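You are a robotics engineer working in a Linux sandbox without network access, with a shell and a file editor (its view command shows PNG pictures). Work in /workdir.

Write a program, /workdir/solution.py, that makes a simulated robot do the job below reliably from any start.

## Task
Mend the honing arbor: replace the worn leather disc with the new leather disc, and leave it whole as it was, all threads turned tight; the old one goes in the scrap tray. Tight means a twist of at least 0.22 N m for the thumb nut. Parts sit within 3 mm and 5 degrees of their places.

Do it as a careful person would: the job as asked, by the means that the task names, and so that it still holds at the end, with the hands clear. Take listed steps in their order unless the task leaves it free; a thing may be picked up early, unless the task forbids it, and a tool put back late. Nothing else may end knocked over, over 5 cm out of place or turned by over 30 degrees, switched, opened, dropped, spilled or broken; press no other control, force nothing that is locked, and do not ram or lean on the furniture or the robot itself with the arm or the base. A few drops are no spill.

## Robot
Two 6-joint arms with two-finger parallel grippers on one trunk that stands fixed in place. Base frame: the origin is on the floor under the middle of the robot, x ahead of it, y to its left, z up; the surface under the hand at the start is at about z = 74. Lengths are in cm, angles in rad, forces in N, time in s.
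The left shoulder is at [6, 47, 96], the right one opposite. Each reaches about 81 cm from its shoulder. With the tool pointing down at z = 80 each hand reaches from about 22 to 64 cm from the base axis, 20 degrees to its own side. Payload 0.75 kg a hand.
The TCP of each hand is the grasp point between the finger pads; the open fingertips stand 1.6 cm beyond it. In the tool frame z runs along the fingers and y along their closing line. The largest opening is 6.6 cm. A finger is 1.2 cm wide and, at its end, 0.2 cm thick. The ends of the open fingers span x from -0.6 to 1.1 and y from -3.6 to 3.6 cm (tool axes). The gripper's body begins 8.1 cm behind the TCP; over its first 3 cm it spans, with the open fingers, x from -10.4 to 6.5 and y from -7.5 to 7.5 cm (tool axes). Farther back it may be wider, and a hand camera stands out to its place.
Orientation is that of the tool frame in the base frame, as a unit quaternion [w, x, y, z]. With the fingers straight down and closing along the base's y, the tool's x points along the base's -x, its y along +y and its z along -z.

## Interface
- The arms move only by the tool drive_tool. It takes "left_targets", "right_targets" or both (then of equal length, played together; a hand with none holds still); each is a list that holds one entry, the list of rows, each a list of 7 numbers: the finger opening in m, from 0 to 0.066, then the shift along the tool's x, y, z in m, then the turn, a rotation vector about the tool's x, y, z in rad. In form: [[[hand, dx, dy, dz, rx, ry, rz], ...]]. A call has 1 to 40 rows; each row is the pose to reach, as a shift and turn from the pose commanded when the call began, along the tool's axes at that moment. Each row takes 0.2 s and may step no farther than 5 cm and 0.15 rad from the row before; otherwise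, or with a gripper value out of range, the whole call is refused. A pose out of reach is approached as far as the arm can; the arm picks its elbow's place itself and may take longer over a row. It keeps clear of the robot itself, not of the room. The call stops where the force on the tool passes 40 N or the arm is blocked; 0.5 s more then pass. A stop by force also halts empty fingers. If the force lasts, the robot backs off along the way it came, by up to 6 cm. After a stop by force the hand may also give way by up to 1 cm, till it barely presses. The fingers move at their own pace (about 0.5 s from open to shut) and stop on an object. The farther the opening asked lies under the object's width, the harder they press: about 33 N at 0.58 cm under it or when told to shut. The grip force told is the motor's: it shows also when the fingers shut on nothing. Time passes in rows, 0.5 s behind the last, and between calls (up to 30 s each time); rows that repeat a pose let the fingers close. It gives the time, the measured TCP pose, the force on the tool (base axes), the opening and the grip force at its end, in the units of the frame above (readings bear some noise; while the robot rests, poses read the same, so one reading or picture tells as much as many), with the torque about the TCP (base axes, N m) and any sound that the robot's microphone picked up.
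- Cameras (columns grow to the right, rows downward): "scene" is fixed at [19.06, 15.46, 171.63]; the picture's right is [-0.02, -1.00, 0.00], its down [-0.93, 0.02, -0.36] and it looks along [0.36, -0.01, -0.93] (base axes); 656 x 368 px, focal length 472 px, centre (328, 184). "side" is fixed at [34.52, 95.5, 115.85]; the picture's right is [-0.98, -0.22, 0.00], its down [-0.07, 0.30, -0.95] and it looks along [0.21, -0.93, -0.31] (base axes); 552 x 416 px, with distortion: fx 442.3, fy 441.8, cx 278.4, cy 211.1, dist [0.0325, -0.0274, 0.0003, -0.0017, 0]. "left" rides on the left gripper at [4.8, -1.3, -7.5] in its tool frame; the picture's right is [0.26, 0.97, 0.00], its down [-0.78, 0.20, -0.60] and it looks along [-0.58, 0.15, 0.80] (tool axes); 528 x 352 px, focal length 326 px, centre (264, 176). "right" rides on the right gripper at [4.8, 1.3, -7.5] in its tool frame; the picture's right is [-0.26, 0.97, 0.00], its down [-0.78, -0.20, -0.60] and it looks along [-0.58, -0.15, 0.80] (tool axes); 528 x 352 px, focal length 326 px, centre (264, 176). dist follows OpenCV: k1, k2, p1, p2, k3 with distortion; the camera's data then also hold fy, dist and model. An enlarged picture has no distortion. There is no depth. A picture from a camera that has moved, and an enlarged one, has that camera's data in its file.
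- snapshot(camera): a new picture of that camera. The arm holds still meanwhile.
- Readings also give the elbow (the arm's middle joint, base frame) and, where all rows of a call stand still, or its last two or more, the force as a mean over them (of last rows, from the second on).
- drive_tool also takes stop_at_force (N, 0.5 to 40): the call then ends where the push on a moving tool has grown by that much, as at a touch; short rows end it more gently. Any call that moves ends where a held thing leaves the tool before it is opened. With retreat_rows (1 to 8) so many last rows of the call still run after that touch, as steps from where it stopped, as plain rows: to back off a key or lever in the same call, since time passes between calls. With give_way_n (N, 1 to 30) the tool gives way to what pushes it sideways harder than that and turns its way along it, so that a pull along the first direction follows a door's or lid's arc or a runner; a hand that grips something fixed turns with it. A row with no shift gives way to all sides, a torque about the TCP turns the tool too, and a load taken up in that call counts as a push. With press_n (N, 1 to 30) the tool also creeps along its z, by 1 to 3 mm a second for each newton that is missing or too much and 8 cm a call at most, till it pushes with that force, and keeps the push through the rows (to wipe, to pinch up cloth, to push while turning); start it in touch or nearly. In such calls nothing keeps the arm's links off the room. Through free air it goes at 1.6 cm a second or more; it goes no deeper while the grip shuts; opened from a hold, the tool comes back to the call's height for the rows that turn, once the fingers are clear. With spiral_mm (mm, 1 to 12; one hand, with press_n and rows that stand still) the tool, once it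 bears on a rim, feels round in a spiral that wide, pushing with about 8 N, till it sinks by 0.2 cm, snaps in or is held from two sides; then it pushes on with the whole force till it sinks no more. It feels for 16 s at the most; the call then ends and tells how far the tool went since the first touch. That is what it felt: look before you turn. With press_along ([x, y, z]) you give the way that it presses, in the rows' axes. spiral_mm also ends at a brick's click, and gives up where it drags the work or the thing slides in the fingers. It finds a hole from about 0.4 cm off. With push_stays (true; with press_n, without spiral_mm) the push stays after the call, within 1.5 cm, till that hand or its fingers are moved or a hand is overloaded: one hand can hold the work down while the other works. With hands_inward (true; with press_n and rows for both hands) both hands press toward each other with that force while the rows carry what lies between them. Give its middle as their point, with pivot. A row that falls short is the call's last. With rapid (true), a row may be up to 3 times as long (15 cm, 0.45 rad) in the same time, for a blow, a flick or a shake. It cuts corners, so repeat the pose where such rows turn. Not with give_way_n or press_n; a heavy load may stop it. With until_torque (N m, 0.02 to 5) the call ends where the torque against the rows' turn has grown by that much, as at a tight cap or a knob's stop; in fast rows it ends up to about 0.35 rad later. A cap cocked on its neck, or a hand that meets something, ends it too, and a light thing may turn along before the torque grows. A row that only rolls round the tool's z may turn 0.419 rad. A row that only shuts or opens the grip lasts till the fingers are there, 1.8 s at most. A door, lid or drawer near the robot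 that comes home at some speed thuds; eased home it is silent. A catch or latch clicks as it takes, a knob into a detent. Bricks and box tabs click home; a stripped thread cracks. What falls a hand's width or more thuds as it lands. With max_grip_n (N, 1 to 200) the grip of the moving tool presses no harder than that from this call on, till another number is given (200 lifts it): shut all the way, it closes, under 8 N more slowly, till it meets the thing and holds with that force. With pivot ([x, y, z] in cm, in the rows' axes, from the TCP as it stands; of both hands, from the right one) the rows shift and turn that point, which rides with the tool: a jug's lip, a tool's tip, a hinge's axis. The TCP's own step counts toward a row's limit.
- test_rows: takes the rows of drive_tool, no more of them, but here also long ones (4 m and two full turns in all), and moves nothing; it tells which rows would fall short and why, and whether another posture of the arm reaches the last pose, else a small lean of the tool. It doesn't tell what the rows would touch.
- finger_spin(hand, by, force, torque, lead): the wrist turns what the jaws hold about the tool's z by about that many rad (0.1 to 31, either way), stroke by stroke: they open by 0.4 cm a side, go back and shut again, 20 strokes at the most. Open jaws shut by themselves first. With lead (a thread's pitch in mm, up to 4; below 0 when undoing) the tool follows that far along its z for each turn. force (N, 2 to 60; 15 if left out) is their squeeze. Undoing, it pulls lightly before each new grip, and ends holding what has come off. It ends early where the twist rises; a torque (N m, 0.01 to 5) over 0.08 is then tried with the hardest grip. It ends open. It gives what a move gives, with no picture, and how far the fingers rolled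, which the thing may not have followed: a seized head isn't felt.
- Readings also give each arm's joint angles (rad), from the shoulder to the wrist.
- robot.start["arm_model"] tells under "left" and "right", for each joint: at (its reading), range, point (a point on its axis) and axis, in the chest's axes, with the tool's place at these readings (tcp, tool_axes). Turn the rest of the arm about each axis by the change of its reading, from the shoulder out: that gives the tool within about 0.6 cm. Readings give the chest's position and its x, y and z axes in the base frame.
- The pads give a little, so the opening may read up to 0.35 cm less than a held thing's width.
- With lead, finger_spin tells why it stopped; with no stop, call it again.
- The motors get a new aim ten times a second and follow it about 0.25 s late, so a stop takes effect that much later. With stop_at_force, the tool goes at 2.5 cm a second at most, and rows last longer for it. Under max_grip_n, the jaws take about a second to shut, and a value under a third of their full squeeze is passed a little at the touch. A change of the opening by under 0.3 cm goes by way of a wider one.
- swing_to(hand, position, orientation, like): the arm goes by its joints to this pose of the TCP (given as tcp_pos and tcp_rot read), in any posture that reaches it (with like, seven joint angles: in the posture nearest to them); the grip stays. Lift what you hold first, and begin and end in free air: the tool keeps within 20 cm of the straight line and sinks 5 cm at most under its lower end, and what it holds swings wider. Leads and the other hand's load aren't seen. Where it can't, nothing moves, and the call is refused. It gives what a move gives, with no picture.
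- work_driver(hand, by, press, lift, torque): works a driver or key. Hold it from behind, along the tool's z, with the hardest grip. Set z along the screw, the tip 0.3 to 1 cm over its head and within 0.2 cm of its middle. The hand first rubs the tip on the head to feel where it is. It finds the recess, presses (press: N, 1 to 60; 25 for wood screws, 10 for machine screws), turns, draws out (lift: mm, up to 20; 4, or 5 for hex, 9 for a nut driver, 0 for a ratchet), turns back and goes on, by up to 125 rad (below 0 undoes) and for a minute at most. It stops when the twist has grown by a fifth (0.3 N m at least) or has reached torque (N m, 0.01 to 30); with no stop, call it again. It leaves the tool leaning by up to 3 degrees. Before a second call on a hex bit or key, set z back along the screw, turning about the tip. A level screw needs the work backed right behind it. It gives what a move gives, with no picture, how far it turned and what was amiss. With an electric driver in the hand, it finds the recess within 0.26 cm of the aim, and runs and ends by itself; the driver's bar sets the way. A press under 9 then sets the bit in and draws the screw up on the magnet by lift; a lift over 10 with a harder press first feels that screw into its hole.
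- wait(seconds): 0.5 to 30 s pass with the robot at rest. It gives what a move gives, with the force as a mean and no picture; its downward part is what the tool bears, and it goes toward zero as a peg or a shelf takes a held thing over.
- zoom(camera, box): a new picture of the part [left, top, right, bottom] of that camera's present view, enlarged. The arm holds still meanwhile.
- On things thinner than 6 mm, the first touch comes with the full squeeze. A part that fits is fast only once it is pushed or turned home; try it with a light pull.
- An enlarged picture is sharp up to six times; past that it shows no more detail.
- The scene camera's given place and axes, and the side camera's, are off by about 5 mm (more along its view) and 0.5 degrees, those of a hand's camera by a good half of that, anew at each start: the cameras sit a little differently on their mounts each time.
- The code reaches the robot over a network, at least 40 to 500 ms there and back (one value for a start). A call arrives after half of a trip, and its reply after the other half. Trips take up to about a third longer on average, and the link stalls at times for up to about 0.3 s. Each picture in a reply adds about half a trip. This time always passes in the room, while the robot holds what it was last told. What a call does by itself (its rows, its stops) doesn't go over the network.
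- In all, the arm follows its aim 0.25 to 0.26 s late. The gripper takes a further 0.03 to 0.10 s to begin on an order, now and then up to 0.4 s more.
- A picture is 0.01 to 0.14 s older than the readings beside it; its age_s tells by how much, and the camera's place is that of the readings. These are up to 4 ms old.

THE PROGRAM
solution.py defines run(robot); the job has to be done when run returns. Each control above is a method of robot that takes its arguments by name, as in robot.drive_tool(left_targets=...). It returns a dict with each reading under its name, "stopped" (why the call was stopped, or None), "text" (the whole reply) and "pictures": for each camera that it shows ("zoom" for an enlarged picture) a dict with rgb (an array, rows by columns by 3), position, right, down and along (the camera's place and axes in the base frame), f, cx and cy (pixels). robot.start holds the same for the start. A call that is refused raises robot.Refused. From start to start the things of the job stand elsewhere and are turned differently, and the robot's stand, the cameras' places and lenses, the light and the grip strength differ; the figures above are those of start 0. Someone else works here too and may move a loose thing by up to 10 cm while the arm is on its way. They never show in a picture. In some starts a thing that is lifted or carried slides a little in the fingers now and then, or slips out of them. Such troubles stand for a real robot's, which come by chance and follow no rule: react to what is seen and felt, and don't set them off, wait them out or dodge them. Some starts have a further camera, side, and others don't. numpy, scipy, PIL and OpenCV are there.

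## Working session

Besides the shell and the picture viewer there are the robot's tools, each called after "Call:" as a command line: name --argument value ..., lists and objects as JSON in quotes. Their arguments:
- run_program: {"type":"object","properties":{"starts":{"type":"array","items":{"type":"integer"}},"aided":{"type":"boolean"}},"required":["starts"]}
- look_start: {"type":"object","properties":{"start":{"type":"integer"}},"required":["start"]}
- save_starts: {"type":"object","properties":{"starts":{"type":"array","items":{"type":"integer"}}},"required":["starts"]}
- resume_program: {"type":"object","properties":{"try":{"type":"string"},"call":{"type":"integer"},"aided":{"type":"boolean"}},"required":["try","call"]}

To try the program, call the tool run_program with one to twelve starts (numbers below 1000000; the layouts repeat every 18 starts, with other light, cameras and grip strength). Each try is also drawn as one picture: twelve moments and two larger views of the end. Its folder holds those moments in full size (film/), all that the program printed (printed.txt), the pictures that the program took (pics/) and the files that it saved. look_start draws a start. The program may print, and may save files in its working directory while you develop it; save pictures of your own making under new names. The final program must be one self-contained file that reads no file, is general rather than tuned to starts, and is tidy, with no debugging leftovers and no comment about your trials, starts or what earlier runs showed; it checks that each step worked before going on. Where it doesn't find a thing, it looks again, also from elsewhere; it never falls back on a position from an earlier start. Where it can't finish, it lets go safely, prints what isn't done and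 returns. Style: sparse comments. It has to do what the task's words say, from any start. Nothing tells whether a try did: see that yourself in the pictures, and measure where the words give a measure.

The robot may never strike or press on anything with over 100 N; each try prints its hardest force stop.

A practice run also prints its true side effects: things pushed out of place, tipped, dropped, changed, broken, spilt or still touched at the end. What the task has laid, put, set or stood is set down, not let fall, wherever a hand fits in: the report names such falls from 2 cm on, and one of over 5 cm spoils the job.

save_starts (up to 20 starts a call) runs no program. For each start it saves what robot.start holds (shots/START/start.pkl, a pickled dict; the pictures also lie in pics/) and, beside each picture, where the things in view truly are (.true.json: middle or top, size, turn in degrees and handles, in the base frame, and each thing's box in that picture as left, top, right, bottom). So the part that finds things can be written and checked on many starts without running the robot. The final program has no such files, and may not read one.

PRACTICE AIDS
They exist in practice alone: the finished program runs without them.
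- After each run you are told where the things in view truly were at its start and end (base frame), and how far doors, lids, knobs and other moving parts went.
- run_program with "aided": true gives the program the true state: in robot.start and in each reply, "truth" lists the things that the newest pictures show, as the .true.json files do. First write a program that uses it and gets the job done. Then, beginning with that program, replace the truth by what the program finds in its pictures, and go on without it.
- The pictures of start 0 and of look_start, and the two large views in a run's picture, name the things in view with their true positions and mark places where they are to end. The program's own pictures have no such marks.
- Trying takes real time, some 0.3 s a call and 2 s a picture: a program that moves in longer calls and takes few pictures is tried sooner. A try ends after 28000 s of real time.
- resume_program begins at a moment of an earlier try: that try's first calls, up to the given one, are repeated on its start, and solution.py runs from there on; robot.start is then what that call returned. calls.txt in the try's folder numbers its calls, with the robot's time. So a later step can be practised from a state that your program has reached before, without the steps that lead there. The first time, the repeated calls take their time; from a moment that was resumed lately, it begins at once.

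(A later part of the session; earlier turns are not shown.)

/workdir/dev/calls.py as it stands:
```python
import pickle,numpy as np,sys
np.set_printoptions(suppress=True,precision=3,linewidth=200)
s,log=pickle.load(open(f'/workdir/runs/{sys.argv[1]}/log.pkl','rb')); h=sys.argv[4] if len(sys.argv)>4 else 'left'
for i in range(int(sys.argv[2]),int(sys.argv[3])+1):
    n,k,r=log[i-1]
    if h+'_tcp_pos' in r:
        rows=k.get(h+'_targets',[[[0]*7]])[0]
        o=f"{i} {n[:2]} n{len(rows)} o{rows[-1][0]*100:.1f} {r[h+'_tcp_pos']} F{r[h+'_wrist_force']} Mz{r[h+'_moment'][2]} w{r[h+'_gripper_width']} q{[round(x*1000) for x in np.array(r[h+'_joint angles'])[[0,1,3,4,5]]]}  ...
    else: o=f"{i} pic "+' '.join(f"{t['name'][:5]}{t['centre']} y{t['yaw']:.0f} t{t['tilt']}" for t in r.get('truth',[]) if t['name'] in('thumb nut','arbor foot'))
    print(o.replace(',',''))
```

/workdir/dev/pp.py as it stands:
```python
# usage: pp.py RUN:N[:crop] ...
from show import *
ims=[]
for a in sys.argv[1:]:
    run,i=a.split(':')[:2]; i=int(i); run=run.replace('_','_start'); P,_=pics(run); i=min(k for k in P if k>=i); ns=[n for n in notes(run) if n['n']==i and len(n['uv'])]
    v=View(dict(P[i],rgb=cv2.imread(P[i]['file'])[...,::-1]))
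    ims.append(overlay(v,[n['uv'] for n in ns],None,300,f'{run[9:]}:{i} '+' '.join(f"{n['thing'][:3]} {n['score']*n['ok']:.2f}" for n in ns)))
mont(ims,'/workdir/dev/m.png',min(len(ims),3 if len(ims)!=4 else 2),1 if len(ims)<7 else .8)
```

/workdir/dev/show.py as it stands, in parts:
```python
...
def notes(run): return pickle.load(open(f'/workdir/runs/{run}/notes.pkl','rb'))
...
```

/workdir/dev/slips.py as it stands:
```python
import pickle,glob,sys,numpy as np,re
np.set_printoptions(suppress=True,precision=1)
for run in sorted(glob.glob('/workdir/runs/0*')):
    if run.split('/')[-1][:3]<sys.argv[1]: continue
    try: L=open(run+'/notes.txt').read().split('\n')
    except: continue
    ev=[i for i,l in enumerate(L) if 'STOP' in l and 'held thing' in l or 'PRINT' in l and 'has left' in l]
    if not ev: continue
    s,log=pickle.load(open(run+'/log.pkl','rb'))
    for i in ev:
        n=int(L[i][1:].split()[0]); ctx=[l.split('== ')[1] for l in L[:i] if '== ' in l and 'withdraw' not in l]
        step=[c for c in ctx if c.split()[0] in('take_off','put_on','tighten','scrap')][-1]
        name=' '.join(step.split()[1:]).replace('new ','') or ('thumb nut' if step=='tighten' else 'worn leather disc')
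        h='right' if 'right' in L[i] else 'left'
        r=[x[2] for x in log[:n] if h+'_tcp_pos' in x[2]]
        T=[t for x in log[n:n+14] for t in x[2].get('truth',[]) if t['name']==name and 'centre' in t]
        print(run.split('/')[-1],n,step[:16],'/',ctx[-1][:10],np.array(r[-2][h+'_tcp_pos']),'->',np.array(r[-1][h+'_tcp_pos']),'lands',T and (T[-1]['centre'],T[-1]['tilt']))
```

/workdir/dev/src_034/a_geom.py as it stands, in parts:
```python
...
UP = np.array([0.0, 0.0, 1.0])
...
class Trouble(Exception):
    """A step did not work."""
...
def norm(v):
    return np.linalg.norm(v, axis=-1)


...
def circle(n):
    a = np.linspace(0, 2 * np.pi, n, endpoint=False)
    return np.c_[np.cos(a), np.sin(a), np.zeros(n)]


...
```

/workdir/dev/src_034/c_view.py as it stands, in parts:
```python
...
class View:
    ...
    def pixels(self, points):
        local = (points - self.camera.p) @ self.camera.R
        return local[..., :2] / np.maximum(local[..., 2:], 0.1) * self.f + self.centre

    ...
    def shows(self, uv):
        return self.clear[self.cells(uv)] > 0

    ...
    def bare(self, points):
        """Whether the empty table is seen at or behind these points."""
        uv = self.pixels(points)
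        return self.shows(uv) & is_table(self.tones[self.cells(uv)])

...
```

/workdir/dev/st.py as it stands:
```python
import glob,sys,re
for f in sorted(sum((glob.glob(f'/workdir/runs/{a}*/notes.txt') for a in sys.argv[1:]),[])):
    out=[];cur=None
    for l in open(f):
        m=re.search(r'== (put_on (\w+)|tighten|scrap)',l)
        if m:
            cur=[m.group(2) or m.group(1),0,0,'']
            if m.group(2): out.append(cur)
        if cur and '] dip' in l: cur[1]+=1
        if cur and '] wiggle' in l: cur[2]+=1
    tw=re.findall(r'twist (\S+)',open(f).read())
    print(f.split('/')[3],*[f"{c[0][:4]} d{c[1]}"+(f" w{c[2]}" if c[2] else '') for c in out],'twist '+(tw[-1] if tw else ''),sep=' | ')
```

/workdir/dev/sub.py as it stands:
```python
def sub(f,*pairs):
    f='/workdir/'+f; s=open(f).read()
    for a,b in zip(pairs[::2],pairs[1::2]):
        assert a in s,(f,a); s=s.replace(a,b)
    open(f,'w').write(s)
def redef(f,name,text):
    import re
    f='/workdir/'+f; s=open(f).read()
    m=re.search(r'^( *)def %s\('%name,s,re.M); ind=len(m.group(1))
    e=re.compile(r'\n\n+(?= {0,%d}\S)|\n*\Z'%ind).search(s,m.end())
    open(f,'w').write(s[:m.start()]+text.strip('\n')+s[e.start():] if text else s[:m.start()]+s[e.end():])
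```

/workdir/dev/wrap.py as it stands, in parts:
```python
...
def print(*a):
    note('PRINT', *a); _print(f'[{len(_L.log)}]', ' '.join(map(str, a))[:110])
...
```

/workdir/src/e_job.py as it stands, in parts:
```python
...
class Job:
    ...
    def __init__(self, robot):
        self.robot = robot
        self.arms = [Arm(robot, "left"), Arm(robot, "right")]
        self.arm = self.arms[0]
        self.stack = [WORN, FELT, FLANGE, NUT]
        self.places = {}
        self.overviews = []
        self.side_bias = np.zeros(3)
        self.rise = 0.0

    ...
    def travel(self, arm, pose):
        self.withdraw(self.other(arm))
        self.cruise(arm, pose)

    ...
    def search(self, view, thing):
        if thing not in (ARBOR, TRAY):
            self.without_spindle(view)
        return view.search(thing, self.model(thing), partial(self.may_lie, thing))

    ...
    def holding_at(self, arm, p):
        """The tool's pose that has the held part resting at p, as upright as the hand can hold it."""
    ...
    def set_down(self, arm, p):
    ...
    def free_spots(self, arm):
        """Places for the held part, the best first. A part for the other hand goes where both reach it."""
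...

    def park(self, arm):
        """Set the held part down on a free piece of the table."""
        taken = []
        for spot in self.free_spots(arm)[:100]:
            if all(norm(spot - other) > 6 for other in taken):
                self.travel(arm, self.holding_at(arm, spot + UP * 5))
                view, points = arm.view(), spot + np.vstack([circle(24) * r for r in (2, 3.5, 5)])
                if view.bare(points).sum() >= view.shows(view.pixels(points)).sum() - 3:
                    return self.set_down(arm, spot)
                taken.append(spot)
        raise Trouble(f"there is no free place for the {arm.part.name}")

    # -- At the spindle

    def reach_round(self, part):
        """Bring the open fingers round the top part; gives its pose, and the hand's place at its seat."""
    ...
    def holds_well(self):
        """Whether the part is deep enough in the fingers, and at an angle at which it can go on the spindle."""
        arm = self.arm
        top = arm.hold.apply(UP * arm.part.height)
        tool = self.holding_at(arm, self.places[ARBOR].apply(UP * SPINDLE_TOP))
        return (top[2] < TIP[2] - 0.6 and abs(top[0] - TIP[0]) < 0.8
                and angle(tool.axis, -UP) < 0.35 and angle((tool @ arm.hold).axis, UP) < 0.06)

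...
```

```bash
cd /workdir/dev; cat > t73.py <<'E'
import glob,sys,re,numpy as np,collections
np.set_printoptions(suppress=True,precision=2,linewidth=200)
D=collections.defaultdict(list)
for f in sorted(sum((glob.glob(f'/workdir/runs/{a}*/notes.txt') for a in sys.argv[1:]),[])):
    cur=None;first=False;picks=collections.Counter()
    for l in open(f):
        m=re.search(r'== put_on (\w+)',l)
        if m: cur=m.group(1)
        if '== scrap' in l: cur=None
        if '== thread_on' in l: first=True
        if '== park' in l and cur: picks[cur]+=1
        m=re.search(r'\] dip .*hold \[(.*?)\]',l)
        if m and first: D[cur].append([float(x) for x in m.group(1).split()]); first=False
    if picks: print(f.split('/')[3],dict(picks))
for k,v in D.items():
    v=np.array(v); print(k,len(v),'x',np.percentile(v[:,0],[0,10,50,90,100]),'z',np.percentile(v[:,2],[0,10,50,90,97,100]))
E
python3 t73.py 030 034 037 038
```

```text
030_start335 {'thumb': 2}
034_start1017 {'flange': 3}
034_start333 {'flange': 1}
034_start351 {'flange': 2}
034_start353 {'flange': 1}
034_start357 {'flange': 3}
037_start2023 {'new': 1}
037_start2032 {'new': 2}
038_start3336 {'felt': 1}
038_start4043 {'flange': 5}
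new 40 x [-0.03  0.11  0.24  0.36  0.39] z [2.07 2.22 2.36 2.48 2.54 2.72]
felt 41 x [-0.04  0.09  0.25  0.38  0.54] z [2.13 2.2  2.37 2.52 2.75 2.88]
flange 43 x [0.06 0.11 0.27 0.39 0.59] z [1.81 1.97 2.09 2.16 2.23 2.24]
thumb 41 x [-0.15  0.07  0.25  0.43  0.48] z [2.19 2.27 2.38 2.55 2.68 2.76]
```

```bash
cd /workdir; sed -i 's/top\[2\] < TIP\[2\] - 0.6 and/top[2] < TIP[2] - 0.45 and/' src/e_job.py; grep -n "top\[2\] < TIP" src/e_job.py; ./nt 037_start2032 103 150 'nudge|withdraw|search.*None|trim|grip |move' 150 | sed 's/ | true//' | head -40;  ./nt 038_start3336 120 160 'nudge|withdraw|search.*None|trim|grip |move' 150 | sed 's/ | true//' | head -30
```

```text
470:        return (top[2] < TIP[2] - 0.45 and abs(top[0] - TIP[0]) < 0.8
[104 219s] recognise worn [31.99 0.59 74.13] tilt [-0.4 0.5] s 0.87
[104 219s] == put_on new
[104 219s] == pick_up left new
[104 219s] grasps 76 l(0.01 0.0)0.8 l(0.01 0.5)1.0
[106 225s] recognise new [41.57 35.81 74.87] tilt [-18.6 -2.1] s 1.00
[106 225s] grasps 39 l(-0.19 0.0)1.5 l(-0.19 -0.5)1.7
[108 228s] recognise new [41.43 36.02 74.82] tilt [-18.2 -2.7] s 0.97
[110 231s] loc new [41.51 35.91 74.84] tilt [-17.9 -3. ] s 0.96
[113 235s] loc new [41.71 36.14 77.98] tilt [-18.5 -2.7] s 0.98
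[113 235s] == park left
[115 241s] loc new [27.58 28.95 79.18] tilt [-0.4 -0.4] s 0.98
[115 241s] == set_down left
[119 249s] recognise new [27.91 28.4 75.13] tilt [-21.9 4.3] s 1.00
[119 249s] == pick_up left new
[119 249s] grasps 12 l(-0.19 0.5)1.1 l(-0.39 0.5)1.3
[121 254s] recognise new [28.04 28.77 75.08] tilt [-21.5 4.3] s 1.00
[123 257s] loc new [28.18 28.73 75.08] tilt [-22.2 3.3] s 0.95
[126 261s] loc new [28.38 28.74 78.29] tilt [-22.8 2.7] s 0.98
[126 261s] == park left
[128 266s] loc new [27.45 28.97 79.16] tilt [-0.1 0.3] s 0.98
[128 266s] == set_down left
[132 274s] recognise new [27.85 28.78 74.06] tilt [-0.5 -0.8] s 1.00
[132 274s] == pick_up left new
[132 274s] grasps 55 l(0.01 0.5)0.3 l(0.01 1.0)0.5
[134 279s] recognise new [27.9 28.96 74.06] tilt [-0.5 -1.1] s 1.00
[136 283s] loc new [28.04 28.87 74.03] tilt [-0.7 -1.2] s 0.99
[139 286s] loc new [28.26 28.74 77.26] tilt [-0.8 -0.7] s 0.99
[141 291s] loc new [38.64 1.77 91.18] tilt [-0.6 -1.7] s 1.00
[141 291s] loc arbor [44.35 7.55 74.14] tilt [0.3 -0.8] s 0.86
[141 291s] == thread_on
[144 297s] loc new [44.52 7.28 89.75] tilt [-0.1 0.1] s 1.00
[145 299s] dip [-0.06 0.07 -1.08] aim [0.08 -0.09 14.9 ] hold [0.11 0.04 2.46]
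[147 304s] seat -0.130
[150 308s] loc arbor [44.33 7.52 74.14] tilt [-0.1 -0.6] s 0.95
[150 308s] loc arbor [44.31 7.53 74.14] tilt [-0.9 -0.5] s 0.54
[150 308s] loc arbor [44.36 7.52 74.14] tilt [0.2 -0.7] s 0.76
[150 308s] on_spindle new True 0.000
[150 308s] == put_on felt
[150 308s] == pick_up left felt
[150 308s] grasps 69 l(0.01 0.0)0.5 l(0.01 0.5)0.8
[120 242s] loc arbor [46.99 21.56 74.24] tilt [0.2 -0.5] s 0.98
[120 242s] loc arbor [47.04 21.58 74.24] tilt [1.1 -0.3] s 0.51
[120 242s] loc arbor [47.01 21.57 74.24] tilt [0.3 -0.5] s 0.82
[120 242s] on_spindle new True 0.000
[120 242s] == put_on felt
[120 242s] == pick_up left felt
[120 242s] grasps 57 l(0.00 0.0)0.4 l(0.00 -0.5)0.8
[122 246s] recognise felt [27.69 24.62 74.22] tilt [-0.2 -0.4] s 1.00
[125 251s] loc felt [27.58 24.39 74.22] tilt [-0.1 -0.2] s 0.99
[128 254s] loc felt [27.88 24.35 77.51] tilt [0.2 0.1] s 1.00
[130 258s] loc felt [43. 14.65 91.17] tilt [3.1 0.1] s 0.59
[130 258s] loc felt [43.33 14.58 90.71] tilt [-0.1 -0.1] s 1.00
[130 258s] loc arbor [46.96 21.59 74.24] tilt [0.5 -0.5] s 0.98
[130 258s] == park left
[132 263s] loc felt [30.38 9.55 78.98] tilt [0.3 0.1] s 0.98
[132 263s] == set_down left
[136 270s] recognise felt [30.68 9.57 74.34] tilt [0.1 -0.1] s 0.97
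[136 270s] == pick_up left felt
[136 270s] grasps 94 l(0.00 0.0)0.1 l(0.00 -0.5)0.4
[138 272s] recognise felt [30.7 9.57 74.32] tilt [-0.1 -0. ] s 1.00
[140 275s] loc felt [30.6 9.4 74.32] tilt [-0.3 0.1] s 1.00
[143 279s] loc felt [30.81 9.32 77.4 ] tilt [-0.2 0.5] s 0.99
[145 283s] loc felt [43.6 14.35 91.39] tilt [-0.2 0. ] s 1.00
[145 283s] loc arbor [46.96 21.61 74.24] tilt [0.4 -0.6] s 1.00
[145 283s] == thread_on
[154 297s] loc felt [47.77 21.07 89.65] tilt [0.2 0.3] s 1.00
[155 300s] dip [-0.14 0.03 -1.01] aim [0.1 -0.06 14.9 ] hold [0.05 -0.02 2.19]
[157 304s] seat -0.022
[160 308s] loc arbor [47. 21.6 74.24] tilt [0.1 -0.5] s 0.95
[160 308s] loc arbor [47. 21.59 74.23] tilt [0.2 -0.4] s 0.71
```

```bash
cd /workdir/dev; python3 pp.py 037_2032:106 037_2032:113 037_2032:115 037_2032:119 037_2032:121 037_2032:132; python3 calls.py 037_start2032 113 131
```

```text
113 pic 
114 dr n18 o4.3 [27.98 28.62 81.64] F[-1.3 1.1 -1.4] Mz0.07 w5.44 q[672 218 2208 47 883] r-0.1 
115 pic 
116 dr n11 o4.3 [28.2 28.49 76.87] F[-4.5 4.5 22.1] Mz0.01 w5.31 q[661 356 2229 75 712] r-0.1 
117 dr n2 o6.6 [28.2 28.48 76.87] F[1.7 -1.9 0.8] Mz0.01 w6.61 q[661 354 2229 75 709] r-0.1 
118 dr n10 o6.6 [26.55 29.97 82.41] F[2.0 -2.4 -0.4] Mz-0.01 w6.61 q[656 134 2297 63 852] r-0.1 
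119 pic 
120 dr n19 o6.6 [26.76 29.15 81.98] F[-0.6 1.7 -0.2] Mz0.06 w6.61 q[764 2 2524 -185 419] r0.7 
121 pic 
122 dr n10 o6.6 [27.69 28.88 77.54] F[-0.7 1.2 -1.0] Mz0.02 w6.61 q[738 194 2513 -250 243] r0.8 
123 pic 
124 dr n2 o4.3 [27.69 28.83 77.56] F[1.0 1.5 0.3] Mz0.02 w5.32 q[742 194 2512 -264 243] r0.8 
125 dr n7 o4.3 [27.86 28.81 80.76] F[1.6 -0.8 0.2] Mz0.03 w5.32 q[742 72 2499 -187 370] r0.7 
126 pic 
127 dr n19 o4.3 [27.9 28.68 81.64] F[-2.7 1.4 -1.3] Mz-0.01 w5.3 q[651 220 2208 82 890] r-0.1 
128 pic 
129 dr n11 o4.3 [28.22 28.43 76.49] F[-1.6 1.2 3.6] Mz-0.01 w5.32 q[653 374 2220 98 714] r-0.1 
130 dr n2 o6.6 [28.21 28.41 76.48] F[0.2 -0.4 -0.1] Mz-0.01 w6.61 q[653 374 2220 98 712] r-0.1 
131 dr n10 o6.6 [26.65 29.84 82.02] F[-0.4 -0.6 -1.5] Mz0.01 w6.61 q[648 159 2285 80 857] r-0.1 
```

View /workdir/dev/m.png

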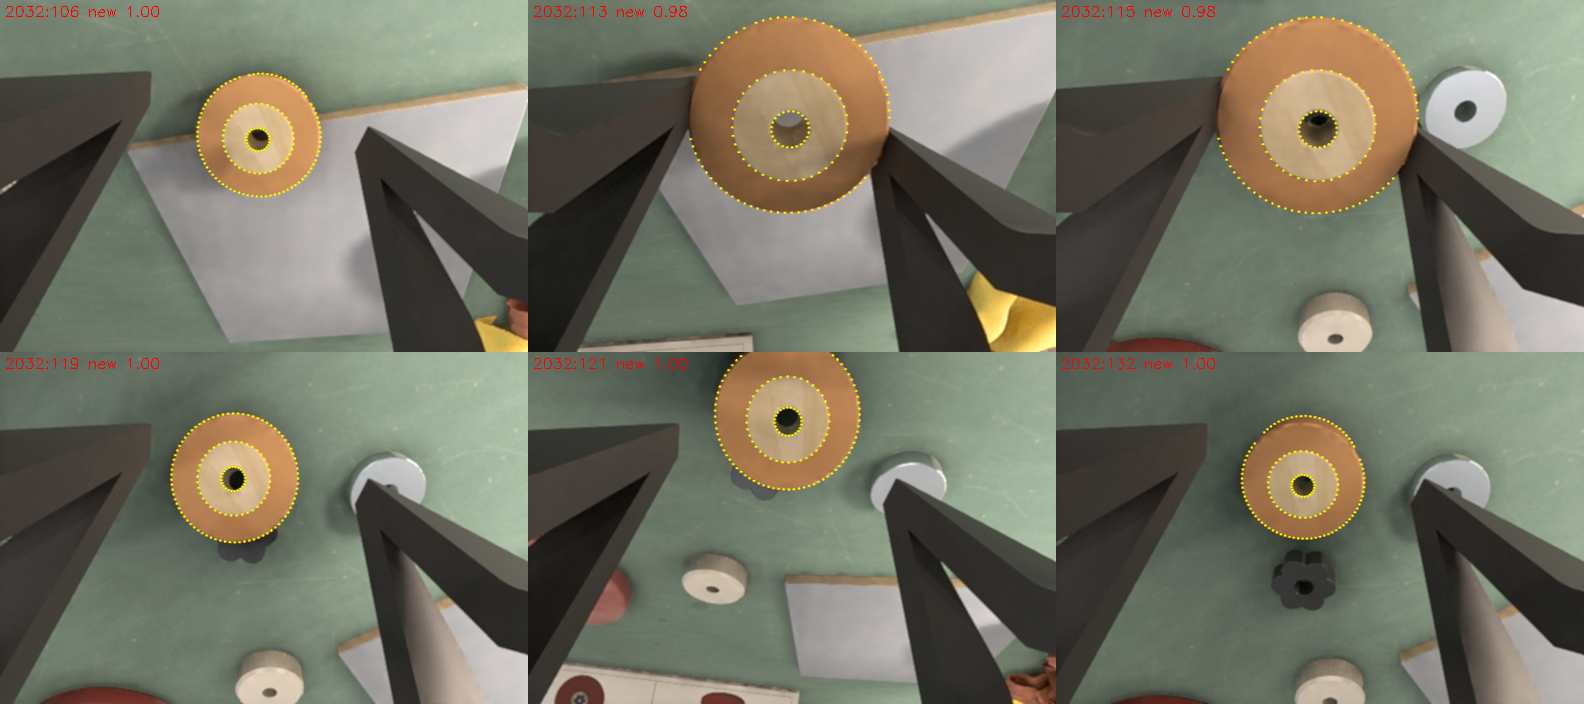

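```bash
cd /workdir; grep "recognise thumb" runs/037_start2032/notes.txt | cut -c1-90; cd dev; cat > e64.py <<'E'
from sub import *
redef('src/e_job.py','park','''
    def park(self, arm):
        """Set the held part down on a free piece of the table; after a failed try, on another one."""
        for spot in self.free_spots(arm)[:150]:
            if all(norm(spot - other) > 6 for other in self.tried_spots):
                self.travel(arm, self.holding_at(arm, spot + UP * 5))
                view, points = arm.view(), spot + np.vstack([circle(24) * r for r in (2, 3.5, 5)])
                self.tried_spots.append(spot)
                if view.bare(points).sum() >= view.shows(view.pixels(points)).sum() - 3:
                    self.set_down(arm, spot)
                    break
        self.tried_spots = []
        if arm.part:
            raise Trouble(f"there is no free place for the {arm.part.name}")
''')
sub('src/e_job.py','''        self.overviews = []
        self.side_bias''','''        self.overviews = []
        self.tried_spots = []
        self.side_bias''')
E
python3 e64.py; cd ..; ./build.sh dev/wrap.py; true
```

```text
[58 129s] recognise thumb nut [34.97 27.39 73.96] tilt [-0.5 -0.3] s 0.99 mid [34.96 27.38
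[193 387s] recognise thumb nut [33.21 26.06 73.98] tilt [-0.7 -0. ] s 0.99 mid [33.2 26.06
[195 390s] recognise thumb nut [33.19 26.09 73.94] tilt [-0.9 -0.3] s 0.99 mid [33.18 26.0
```

Call:
run_program --starts '[5015,5051,5116,5217,5318,5419,5520,5621,5722,5823,5924,6025]'

```text
start 5015: the program ran to its end; ended at 633 s after 270 calls; force stops 0; side effects: none; picture: runs/039_start5015/film.png
truly, at the start (base frame, cm): arbor foot middle [57.1, 18.8, 81.5], turned -53.0 degrees; reeded disc middle [57.1, 18.8, 80.1], turned -53.0 degrees; brass spacer middle [57.1, 18.8, 81.8], turned -53.0 degrees; leather disc middle [42.2, 48.6, 75.9], turned 64.0 degrees; felt disc middle [57.1, 18.8, 85.5], turned -53.0 degrees; flange middle [57.1, 18.8, 86.9], turned -53.0 degrees; thumb nut middle [57.1, 18.8, 88.4], turned -53.0 degrees; worn leather disc middle [57.1, 18.8, 83.6], turned -53.0 degrees; scrap tray top [49.2, -2.5, 74.4], turned -92.0 degrees; disc board middle [51.4, 46.6, 74.4], turned -90.0 degrees; scrap tray middle [49.2, -2.5, 75.7], turned -92.0 degrees
truly, at the end (base frame, cm): arbor foot middle [57.0, 18.8, 81.5], turned -53.0 degrees; reeded disc middle [57.0, 18.8, 80.1], turned -53.0 degrees; brass spacer middle [57.0, 18.8, 81.8], turned -53.0 degrees; leather disc middle [57.0, 18.8, 83.6], turned 34.0 degrees; felt disc middle [57.0, 18.8, 85.5], turned -51.0 degrees; flange middle [57.0, 18.8, 86.9], turned -50.0 degrees; thumb nut middle [57.0, 18.8, 88.4], turned 83.0 degrees; worn leather disc middle [49.2, -2.6, 75.4], turned -99.0 degrees; scrap tray top [49.2, -2.5, 74.4], turned -92.0 degrees; disc board middle [51.4, 46.6, 74.4], turned -90.0 degrees
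real 994 cpu 19 sim 632.6

start 5051: the program ran to its end; ended at 619 s after 296 calls; force stops 0; side effects: none; picture: runs/039_start5051/film.png
truly, at the start (base frame, cm): arbor foot middle [57.1, 18.8, 81.5], turned -53.0 degrees; reeded disc middle [57.1, 18.8, 80.1], turned -53.0 degrees; brass spacer middle [57.1, 18.8, 81.8], turned -53.0 degrees; leather disc middle [42.2, 48.6, 75.9], turned 64.0 degrees; felt disc middle [57.1, 18.8, 85.5], turned -53.0 degrees; flange middle [57.1, 18.8, 86.9], turned -53.0 degrees; thumb nut middle [57.1, 18.8, 88.4], turned -53.0 degrees; worn leather disc middle [57.1, 18.8, 83.6], turned -53.0 degrees; scrap tray top [49.2, -2.5, 74.4], turned -92.0 degrees; scrap tray middle [49.2, -2.5, 75.7], turned -92.0 degrees
truly, at the end (base frame, cm): arbor foot middle [56.8, 18.7, 81.5], turned -56.0 degrees; reeded disc middle [56.8, 18.7, 80.1], turned -56.0 degrees; brass spacer middle [56.8, 18.7, 81.8], turned -56.0 degrees; leather disc middle [56.8, 18.7, 83.6], turned 59.0 degrees; felt disc middle [56.7, 18.7, 85.5], turned -57.0 degrees; flange middle [56.7, 18.7, 86.9], turned -53.0 degrees; thumb nut middle [56.8, 18.7, 88.4], turned 80.0 degrees; worn leather disc middle [49.1, -2.5, 75.4], turned -100.0 degrees; scrap tray top [49.2, -2.5, 74.4], turned -92.0 degrees; disc board middle [51.4, 46.6, 74.4], turned -90.0 degrees
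real 977 cpu 20 sim 618.5

start 5116: the program ran to its end; ended at 487 s after 258 calls; force stops 0; side effects: none; picture: runs/039_start5116/film.png
truly, at the start (base frame, cm): arbor foot middle [45.6, 12.1, 81.5], turned -76.0 degrees; reeded disc middle [45.6, 12.1, 80.1], turned -76.0 degrees; brass spacer middle [45.6, 12.1, 81.8], turned -76.0 degrees; leather disc middle [57.5, 28.8, 75.9], turned 151.0 degrees; felt disc middle [45.6, 12.1, 85.5], turned -76.0 degrees; flange middle [45.6, 12.1, 86.9], turned -76.0 degrees; thumb nut middle [45.6, 12.1, 88.4], turned -76.0 degrees; worn leather disc middle [45.6, 12.1, 83.6], turned -76.0 degrees; scrap tray top [54.7, -8.6, 74.4], turned -89.0 degrees; scrap tray middle [54.7, -8.6, 75.7], turned -89.0 degrees
truly, at the end (base frame, cm): arbor foot middle [45.6, 12.4, 81.5], turned -73.0 degrees; reeded disc middle [45.6, 12.4, 80.1], turned -73.0 degrees; brass spacer middle [45.6, 12.4, 81.8], turned -73.0 degrees; leather disc middle [45.6, 12.4, 83.6], turned -143.0 degrees; felt disc middle [45.6, 12.4, 85.5], turned -76.0 degrees; flange middle [45.6, 12.4, 86.9], turned -103.0 degrees; thumb nut middle [45.6, 12.4, 88.4], turned 50.0 degrees; worn leather disc middle [54.7, -8.7, 75.4], turned -120.0 degrees; scrap tray top [54.7, -8.6, 74.4], turned -89.0 degrees; disc board middle [59.9, 36.7, 74.4], turned -114.0 degrees; orange t-shirt middle [54.1, 62.7, 78.3], its own corners (two of the hem, then the upper outer ends) [[55.0, 53.3, 74.4], [52.4, 63.7, 74.2], [66.9, 54.7, 75.1], [47.5, 56.2, 74.1]], the middle of its top edge [57.4, 73.7, 74.4], 12% lying open
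real 873 cpu 17 sim 486.5

start 5217: the program ran to its end; ended at 528 s after 261 calls; force stops 0; side effects: none; picture: runs/039_start5217/film.png
truly, at the start (base frame, cm): arbor foot middle [49.7, 11.8, 81.5], turned -79.0 degrees; reeded disc middle [49.7, 11.8, 80.1], turned -79.0 degrees; brass spacer middle [49.7, 11.8, 81.8], turned -79.0 degrees; leather disc middle [48.2, 32.0, 75.7], turned -101.0 degrees; felt disc middle [49.7, 11.8, 85.5], turned -79.0 degrees; flange middle [49.7, 11.8, 86.9], turned -79.0 degrees; thumb nut middle [49.7, 11.8, 88.4], turned -79.0 degrees; worn leather disc middle [49.7, 11.8, 83.6], turned -79.0 degrees; scrap tray top [54.6, -8.2, 74.4], turned -96.0 degrees; scrap tray middle [54.6, -8.2, 75.7], turned -96.0 degrees
truly, at the end (base frame, cm): arbor foot middle [49.8, 12.1, 81.5], turned -77.0 degrees; reeded disc middle [49.8, 12.1, 80.1], turned -77.0 degrees; brass spacer middle [49.7, 12.1, 81.8], turned -77.0 degrees; leather disc middle [49.7, 12.1, 83.6], turned -119.0 degrees; felt disc middle [49.7, 12.1, 85.5], turned -77.0 degrees; flange middle [49.7, 12.1, 86.9], turned -71.0 degrees; thumb nut middle [49.8, 12.1, 88.4], turned 56.0 degrees; worn leather disc middle [54.3, -8.4, 75.4], turned -122.0 degrees; scrap tray top [54.6, -8.2, 74.4], turned -96.0 degrees; disc board middle [58.6, 43.4, 74.4], turned -86.0 degrees; orange t-shirt middle [54.1, 67.7, 78.3], its own corners (two of the hem, then the upper outer ends) [[55.0, 58.3, 74.4], [52.4, 68.7, 74.2], [66.9, 59.7, 75.1], [47.5, 61.2, 74.1]], the middle of its top edge [57.4, 78.7, 74.4], 12% lying open
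real 887 cpu 20 sim 528.0

start 5318: the program ran to its end; ended at 516 s after 270 calls; force stops 0; side effects: none; picture: runs/039_start5318/film.png
truly, at the start (base frame, cm): arbor foot middle [44.0, 14.7, 81.5], turned -91.0 degrees; reeded disc middle [44.0, 14.7, 80.1], turned -91.0 degrees; brass spacer middle [44.0, 14.7, 81.8], turned -91.0 degrees; leather disc middle [40.7, 31.6, 75.8], turned 48.0 degrees; felt disc middle [44.0, 14.7, 85.5], turned -91.0 degrees; flange middle [44.0, 14.7, 86.9], turned -91.0 degrees; thumb nut middle [44.0, 14.7, 88.4], turned -91.0 degrees; worn leather disc middle [44.0, 14.7, 83.6], turned -91.0 degrees; scrap tray top [50.9, -12.1, 74.4], turned -87.0 degrees; scrap tray middle [50.9, -12.1, 75.7], turned -87.0 degrees; disc board middle [52.3, 36.2, 74.4], turned -89.0 degrees
truly, at the end (base frame, cm): arbor foot middle [44.0, 14.8, 81.5], turned -90.0 degrees; reeded disc middle [44.0, 14.8, 80.1], turned -90.0 degrees; brass spacer middle [44.0, 14.8, 81.8], turned -90.0 degrees; leather disc middle [44.0, 14.8, 83.6], turned 3.0 degrees; felt disc middle [44.0, 14.8, 85.5], turned -59.0 degrees; flange middle [44.0, 14.9, 86.9], turned -86.0 degrees; thumb nut middle [44.0, 14.8, 88.4], turned 39.0 degrees; worn leather disc middle [50.8, -12.2, 75.4], turned -160.0 degrees; scrap tray top [50.9, -12.1, 74.4], turned -87.0 degrees; disc board middle [52.3, 36.2, 74.4], turned -89.0 degrees; orange t-shirt middle [49.1, 62.7, 78.3], its own corners (two of the hem, then the upper outer ends) [[50.0, 53.3, 74.4], [47.4, 63.7, 74.2], [61.9, 54.7, 75.1], [42.5, 56.2, 74.1]], the middle of its top edge [52.4, 73.7, 74.4], 12% lying open; scrap tray middle [50.9, -12.1, 75.7], turned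 -87.0 degrees
real 913 cpu 22 sim 516.0

start 5419: the program ran to its end; ended at 503 s after 244 calls; force stops 0; side effects: none; picture: runs/039_start5419/film.png
truly, at the start (base frame, cm): arbor foot middle [43.4, 12.3, 81.5], turned -61.0 degrees; reeded disc middle [43.4, 12.3, 80.1], turned -61.0 degrees; brass spacer middle [43.4, 12.3, 81.8], turned -61.0 degrees; leather disc middle [54.0, 40.4, 75.9], turned -35.0 degrees; felt disc middle [43.4, 12.3, 85.5], turned -61.0 degrees; flange middle [43.4, 12.3, 86.9], turned -61.0 degrees; thumb nut middle [43.4, 12.3, 88.4], turned -61.0 degrees; worn leather disc middle [43.4, 12.3, 83.6], turned -61.0 degrees; scrap tray top [49.9, -13.3, 74.4], turned -95.0 degrees; scrap tray middle [49.9, -13.3, 75.7], turned -95.0 degrees; disc board middle [53.3, 38.4, 74.4], turned -87.0 degrees
truly, at the end (base frame, cm): arbor foot middle [43.4, 12.3, 81.5], turned -61.0 degrees; reeded disc middle [43.4, 12.3, 80.1], turned -61.0 degrees; brass spacer middle [43.4, 12.3, 81.8], turned -61.0 degrees; leather disc middle [43.4, 12.3, 83.6], turned -69.0 degrees; felt disc middle [43.4, 12.3, 85.5], turned -60.0 degrees; flange middle [43.4, 12.3, 86.9], turned -60.0 degrees; thumb nut middle [43.4, 12.3, 88.4], turned 10.0 degrees; worn leather disc middle [50.1, -13.3, 75.4], turned -132.0 degrees; scrap tray top [49.9, -13.3, 74.4], turned -95.0 degrees; disc board middle [53.3, 38.4, 74.4], turned -87.0 degrees; orange t-shirt middle [49.1, 62.7, 78.3], its own corners (two of the hem, then the upper outer ends) [[50.0, 53.3, 74.4], [47.4, 63.7, 74.2], [61.9, 54.7, 75.1], [42.5, 56.2, 74.1]], the middle of its top edge [52.4, 73.7, 74.4], 12% lying open; scrap tray middle [49.9,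 -13.3, 75.7], turned -95.0 degrees
real 844 cpu 19 sim 503.3

start 5520: the program ran to its end; ended at 652 s after 279 calls; force stops 0; side effects: none; picture: runs/039_start5520/film.png
truly, at the start (base frame, cm): arbor foot middle [42.2, 6.4, 81.5], turned -150.0 degrees; reeded disc middle [42.2, 6.4, 80.1], turned -150.0 degrees; brass spacer middle [42.2, 6.4, 81.8], turned -150.0 degrees; leather disc middle [42.1, 36.4, 75.9], turned 44.0 degrees; felt disc middle [42.2, 6.4, 85.5], turned -150.0 degrees; flange middle [42.2, 6.4, 86.9], turned -150.0 degrees; thumb nut middle [42.2, 6.4, 88.4], turned -150.0 degrees; worn leather disc middle [42.2, 6.4, 83.6], turned -150.0 degrees; scrap tray top [50.2, -16.1, 74.4], turned -83.0 degrees; scrap tray middle [50.2, -16.1, 75.7], turned -83.0 degrees
truly, at the end (base frame, cm): arbor foot middle [42.2, 6.4, 81.5], turned -149.0 degrees; reeded disc middle [42.2, 6.4, 80.1], turned -149.0 degrees; brass spacer middle [42.2, 6.4, 81.8], turned -149.0 degrees; leather disc middle [42.2, 6.4, 83.6], turned 63.0 degrees; felt disc middle [42.2, 6.4, 85.5], turned -120.0 degrees; flange middle [42.2, 6.5, 86.9], turned -149.0 degrees; thumb nut middle [42.2, 6.4, 88.4], turned -5.0 degrees; worn leather disc middle [50.1, -16.5, 75.4], turned 142.0 degrees; scrap tray top [50.2, -16.1, 74.4], turned -83.0 degrees; orange t-shirt middle [49.1, 57.7, 78.3], its own corners (two of the hem, then the upper outer ends) [[50.0, 48.3, 74.4], [47.4, 58.7, 74.2], [61.9, 49.7, 75.1], [42.5, 51.2, 74.1]], the middle of its top edge [52.4, 68.7, 74.4], 12% lying open; disc board middle [51.9, 31.6, 74.4], turned -96.0 degrees; scrap tray middle [50.2, -16.1, 75.7], turned -83.0 degrees
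real 1017 cpu 21 sim 651.3

start 5621: the program ran to its end; ended at 669 s after 314 calls; force stops 0; side effects: none; picture: runs/039_start5621/film.png
truly, at the start (base frame, cm): arbor foot middle [46.9, 15.9, 81.5], turned -104.0 degrees; reeded disc middle [46.9, 15.9, 80.1], turned -104.0 degrees; brass spacer middle [46.9, 15.9, 81.8], turned -104.0 degrees; leather disc middle [50.5, 42.3, 75.9], turned 42.0 degrees; felt disc middle [46.9, 15.9, 85.5], turned -104.0 degrees; flange middle [46.9, 15.9, 86.9], turned -104.0 degrees; thumb nut middle [46.9, 15.9, 88.4], turned -104.0 degrees; worn leather disc middle [46.9, 15.9, 83.6], turned -104.0 degrees; scrap tray top [50.1, -9.4, 74.4], turned -77.0 degrees; disc board middle [51.5, 40.3, 74.4], turned -97.0 degrees; scrap tray middle [50.1, -9.4, 75.7], turned -77.0 degrees
truly, at the end (base frame, cm): arbor foot middle [47.0, 15.9, 81.5], turned -104.0 degrees; reeded disc middle [47.0, 15.9, 80.1], turned -104.0 degrees; brass spacer middle [47.0, 16.0, 81.8], turned -104.0 degrees; leather disc middle [47.0, 16.0, 83.6], turned -47.0 degrees; felt disc middle [47.0, 15.9, 85.5], turned -97.0 degrees; flange middle [47.0, 15.9, 86.9], turned -108.0 degrees; thumb nut middle [47.0, 15.9, 88.4], turned 37.0 degrees; worn leather disc middle [50.2, -9.3, 75.4], turned 180.0 degrees; scrap tray top [50.1, -9.4, 74.4], turned -77.0 degrees; disc board middle [51.5, 40.3, 74.4], turned -97.0 degrees; orange t-shirt middle [49.1, 67.7, 78.3], its own corners (two of the hem, then the upper outer ends) [[50.0, 58.3, 74.4], [47.4, 68.7, 74.2], [61.9, 59.7, 75.1], [42.5, 61.2, 74.1]], the middle of its top edge [52.4, 78.7, 74.4], 12% lying open
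[91] Trouble: the left arm stopped in row 9 (left hand): the held thing left the tool; the commanded pose is now th
[165] Trouble: the felt disc is not in its place
real 1117 cpu 21 sim 669.1

start 5722: the program ran to its end; ended at 698 s after 300 calls; force stops 0; side effects: none; picture: runs/039_start5722/film.png
truly, at the start (base frame, cm): arbor foot middle [44.5, 7.2, 81.5], turned -61.0 degrees; reeded disc middle [44.5, 7.2, 80.1], turned -61.0 degrees; brass spacer middle [44.5, 7.2, 81.8], turned -61.0 degrees; leather disc middle [41.3, 35.6, 75.8], turned -160.0 degrees; felt disc middle [44.5, 7.2, 85.5], turned -61.0 degrees; flange middle [44.5, 7.2, 86.9], turned -61.0 degrees; thumb nut middle [44.5, 7.2, 88.4], turned -61.0 degrees; worn leather disc middle [44.5, 7.2, 83.6], turned -61.0 degrees; scrap tray top [50.9, -13.6, 74.4], turned -90.0 degrees; scrap tray middle [50.9, -13.6, 75.7], turned -90.0 degrees
truly, at the end (base frame, cm): arbor foot middle [44.5, 7.3, 81.5], turned -60.0 degrees; reeded disc middle [44.5, 7.3, 80.1], turned -60.0 degrees; brass spacer middle [44.5, 7.3, 81.8], turned -60.0 degrees; leather disc middle [44.5, 7.3, 83.6], turned 173.0 degrees; felt disc middle [44.5, 7.3, 85.5], turned -80.0 degrees; flange middle [44.5, 7.3, 86.9], turned -60.0 degrees; thumb nut middle [44.5, 7.3, 88.4], turned 72.0 degrees; worn leather disc middle [51.0, -13.3, 75.4], turned -158.0 degrees; scrap tray top [50.9, -13.6, 74.4], turned -90.0 degrees; disc board middle [52.3, 39.2, 74.4], turned -85.0 degrees; orange t-shirt middle [49.1, 62.7, 78.3], its own corners (two of the hem, then the upper outer ends) [[50.0, 53.3, 74.4], [47.4, 63.7, 74.2], [61.9, 54.7, 75.1], [42.5, 56.2, 74.1]], the middle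 of its top edge [52.4, 73.7, 74.4], 12% lying open; scrap tray middle [50.9, -13.6, 75.7], turned -90.0 degrees
[139] Trouble: the felt disc is not between the fingers
real 1100 cpu 25 sim 698.2

start 5823: the program ran to its end; ended at 671 s after 325 calls; force stops 0; side effects: none; picture: runs/039_start5823/film.png
truly, at the start (base frame, cm): arbor foot middle [47.4, 4.5, 81.5], turned -60.0 degrees; reeded disc middle [47.4, 4.5, 80.1], turned -60.0 degrees; brass spacer middle [47.4, 4.5, 81.8], turned -60.0 degrees; leather disc middle [47.5, 35.6, 75.9], turned 117.0 degrees; felt disc middle [47.4, 4.5, 85.5], turned -60.0 degrees; flange middle [47.4, 4.5, 86.9], turned -60.0 degrees; thumb nut middle [47.4, 4.5, 88.4], turned -60.0 degrees; worn leather disc middle [47.4, 4.5, 83.6], turned -60.0 degrees; scrap tray top [54.4, -18.7, 74.4], turned -83.0 degrees; scrap tray middle [54.4, -18.7, 75.7], turned -83.0 degrees; disc board middle [56.5, 31.0, 74.4], turned -90.0 degrees
truly, at the end (base frame, cm): arbor foot middle [47.3, 4.5, 81.5], turned -60.0 degrees; reeded disc middle [47.3, 4.5, 80.1], turned -60.0 degrees; brass spacer middle [47.3, 4.5, 81.8], turned -61.0 degrees; leather disc middle [47.3, 4.6, 83.6], turned 86.0 degrees; felt disc middle [47.3, 4.6, 85.5], turned -62.0 degrees; flange middle [47.3, 4.6, 86.9], turned -123.0 degrees; thumb nut middle [47.3, 4.5, 88.4], turned 82.0 degrees; worn leather disc middle [54.4, -18.7, 75.4], turned -163.0 degrees; scrap tray top [54.4, -18.7, 74.4], turned -83.0 degrees; orange t-shirt middle [54.1, 57.7, 78.3], its own corners (two of the hem, then the upper outer ends) [[55.0, 48.3, 74.4], [52.4, 58.7, 74.2], [66.9, 49.7, 75.1], [47.5, 51.2, 74.1]], the middle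 of its top edge [57.4, 68.7, 74.4], 12% lying open; disc board middle [56.5, 31.0, 74.4], turned -90.0 degrees; scrap tray middle [54.4, -18.7, 75.7], turned -83.0 degrees
real 1107 cpu 20 sim 670.8

start 5924: the program ran to its end; ended at 539 s after 273 calls; force stops 0; side effects: none; picture: runs/039_start5924/film.png
truly, at the start (base frame, cm): arbor foot middle [44.7, 21.6, 81.5], turned -89.0 degrees; reeded disc middle [44.7, 21.6, 80.1], turned -89.0 degrees; brass spacer middle [44.7, 21.6, 81.8], turned -89.0 degrees; leather disc middle [59.1, 15.9, 75.0], turned 6.0 degrees; felt disc middle [44.7, 21.6, 85.5], turned -89.0 degrees; flange middle [44.7, 21.6, 86.9], turned -89.0 degrees; thumb nut middle [44.7, 21.6, 88.4], turned -89.0 degrees; worn leather disc middle [44.7, 21.6, 83.6], turned -89.0 degrees; scrap tray top [55.1, -3.4, 74.4], turned -121.0 degrees; scrap tray middle [55.1, -3.4, 75.7], turned -121.0 degrees
truly, at the end (base frame, cm): arbor foot middle [44.6, 21.8, 81.5], turned -88.0 degrees; reeded disc middle [44.7, 21.8, 80.1], turned -88.0 degrees; brass spacer middle [44.7, 21.8, 81.8], turned -88.0 degrees; leather disc middle [44.6, 21.8, 83.6], turned 40.0 degrees; felt disc middle [44.6, 21.8, 85.5], turned -88.0 degrees; flange middle [44.6, 21.8, 86.9], turned -85.0 degrees; thumb nut middle [44.6, 21.8, 88.4], turned 12.0 degrees; worn leather disc middle [54.9, -3.3, 75.4], turned -101.0 degrees; scrap tray top [55.1, -3.4, 74.4], turned -121.0 degrees; disc board middle [59.9, 42.0, 74.4], turned -84.0 degrees; orange t-shirt middle [54.1, 67.7, 78.3], its own corners (two of the hem, then the upper outer ends) [[55.0, 58.3, 74.4], [52.4, 68.7, 74.2], [66.9, 59.7, 75.1], [47.5, 61.2, 74.1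]], the middle of its top edge [57.4, 78.7, 74.4], 12% lying open
real 933 cpu 18 sim 538.5

start 6025: the program ran to its end; ended at 523 s after 274 calls; force stops 0; side effects: none; picture: runs/039_start6025/film.png
truly, at the start (base frame, cm): arbor foot middle [43.8, 6.6, 81.5], turned -47.0 degrees; reeded disc middle [43.8, 6.6, 80.1], turned -47.0 degrees; brass spacer middle [43.8, 6.6, 81.8], turned -47.0 degrees; leather disc middle [40.6, 39.7, 75.8], turned -46.0 degrees; felt disc middle [43.8, 6.6, 85.5], turned -47.0 degrees; flange middle [43.8, 6.6, 86.9], turned -47.0 degrees; thumb nut middle [43.8, 6.6, 88.4], turned -47.0 degrees; worn leather disc middle [43.8, 6.6, 83.6], turned -47.0 degrees; scrap tray top [49.0, -14.0, 74.4], turned -90.0 degrees; scrap tray middle [49.0, -14.0, 75.7], turned -90.0 degrees; disc board middle [52.2, 40.7, 74.4], turned -90.0 degrees
truly, at the end (base frame, cm): arbor foot middle [43.6, 6.6, 81.5], turned -48.0 degrees; reeded disc middle [43.6, 6.6, 80.1], turned -48.0 degrees; brass spacer middle [43.7, 6.6, 81.8], turned -48.0 degrees; leather disc middle [43.6, 6.5, 83.6], turned -53.0 degrees; felt disc middle [43.6, 6.5, 85.5], turned -49.0 degrees; flange middle [43.6, 6.6, 86.9], turned -49.0 degrees; thumb nut middle [43.6, 6.6, 88.4], turned 85.0 degrees; worn leather disc middle [49.2, -14.2, 75.4], turned -116.0 degrees; scrap tray top [49.0, -14.0, 74.4], turned -90.0 degrees; disc board middle [52.2, 40.7, 74.4], turned -90.0 degrees; orange t-shirt middle [49.1, 62.7, 78.3], its own corners (two of the hem, then the upper outer ends) [[50.0, 53.3, 74.4], [47.4, 63.7, 74.2], [61.9, 54.7, 75.1], [42.5, 56.2, 74.1]], the middle of its top edge [52.4, 73.7, 74.4], 12%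 lying open; scrap tray middle [49.0, -14.0, 75.7], turned -90.0 degrees
real 841 cpu 21 sim 522.5
```

```bash
cd /workdir/dev; python3 t72.py 039 | tail -n +1 | cut -c1-120; python3 st.py 039; python3 slips.py 039; python3 t73.py 039
```

```text
28 10 err [0.21 0.22 0.32 0.41 0.48] F [ 0.6   0.78  2.2   5.61 13.8 ]
32 14 err [0.18 0.21 0.31 0.36 0.47] F [-0.4 -0.2  2.8  7.9  8.9]
36 4 err [0.23 0.25 0.34 0.4  0.4 ] F [-0.2   0.07  2.55  6.29  7.1 ]
40 9 err [0.2  0.22 0.36 0.42 0.48] F [0.2  2.04 4.   8.52 9.4 ]
48 2 err [0.32 0.33 0.37 0.41 0.42] F [5.3  5.32 5.4  5.48 5.5 ]
52 14 err [0.06 0.11 0.3  0.47 0.79] F [-0.8  -0.32  1.4   3.67  5.1 ]
56 5 err [0.16 0.16 0.26 0.39 0.45] F [0.2  0.56 1.7  6.8  8.4 ]
60 4 err [0.23 0.25 0.31 0.33 0.33] F [-0.5   0.55  3.1   3.41  3.5 ]
64 1 err [0.19 0.19 0.19 0.19 0.19] F [2.1 2.1 2.1 2.1 2.1]
0
039_start5015 | new d1 | felt d1 | flan d1 | thum d2 | twist 0.409
039_start5051 | new d1 | felt d1 | flan d2 | thum d3 | twist 0.422
039_start5116 | new d1 | felt d1 | flan d1 w1 | thum d2 | twist 0.412
039_start5217 | new d1 | felt d1 | flan d1 | thum d2 | twist 0.428
039_start5318 | new d1 w1 | felt d1 w1 | flan d1 | thum d2 | twist 0.411
039_start5419 | new d1 | felt d1 | flan d1 | thum d2 | twist 0.459
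039_start5520 | new d1 | felt d1 w1 | flan d1 | thum d2 | twist 0.457
039_start5621 | new d1 | felt d1 w6 | felt d0 w6 | flan d1 w1 | thum d3 | twist 0.461
039_start5722 | new d1 | felt d0 | felt d2 | flan d1 w1 | thum d2 | twist 0.443
039_start5823 | new d1 w1 | felt d1 | flan d3 w1 | thum d2 | twist 0.434
039_start5924 | new d1 w1 | felt d1 w1 | flan d1 | thum d2 | twist 0.433
039_start6025 | new d1 | felt d1 | flan d1 | thum d2 | twist 0.423
039_start5621 91 take_off worn le / take_off w [47.1 15.8 85.1] -> [47.3 15.7 90.4] lands []
039_start5520 {'flange': 1}
039_start5722 {'new': 1}
039_start6025 {'new': 1}
new 12 x [0.15 0.18 0.31 0.4  0.42] z [2.14 2.21 2.29 2.45 2.54 2.58]
felt 12 x [0.02 0.12 0.16 0.33 0.46] z [2.14 2.15 2.26 2.4  2.46 2.48]
flange 12 x [0.08 0.16 0.28 0.34 0.44] z [1.97 1.98 2.02 2.12 2.12 2.12]
thumb 12 x [0.   0.02 0.14 0.46 0.47] z [2.21 2.28 2.33 2.5  2.52 2.52]
```

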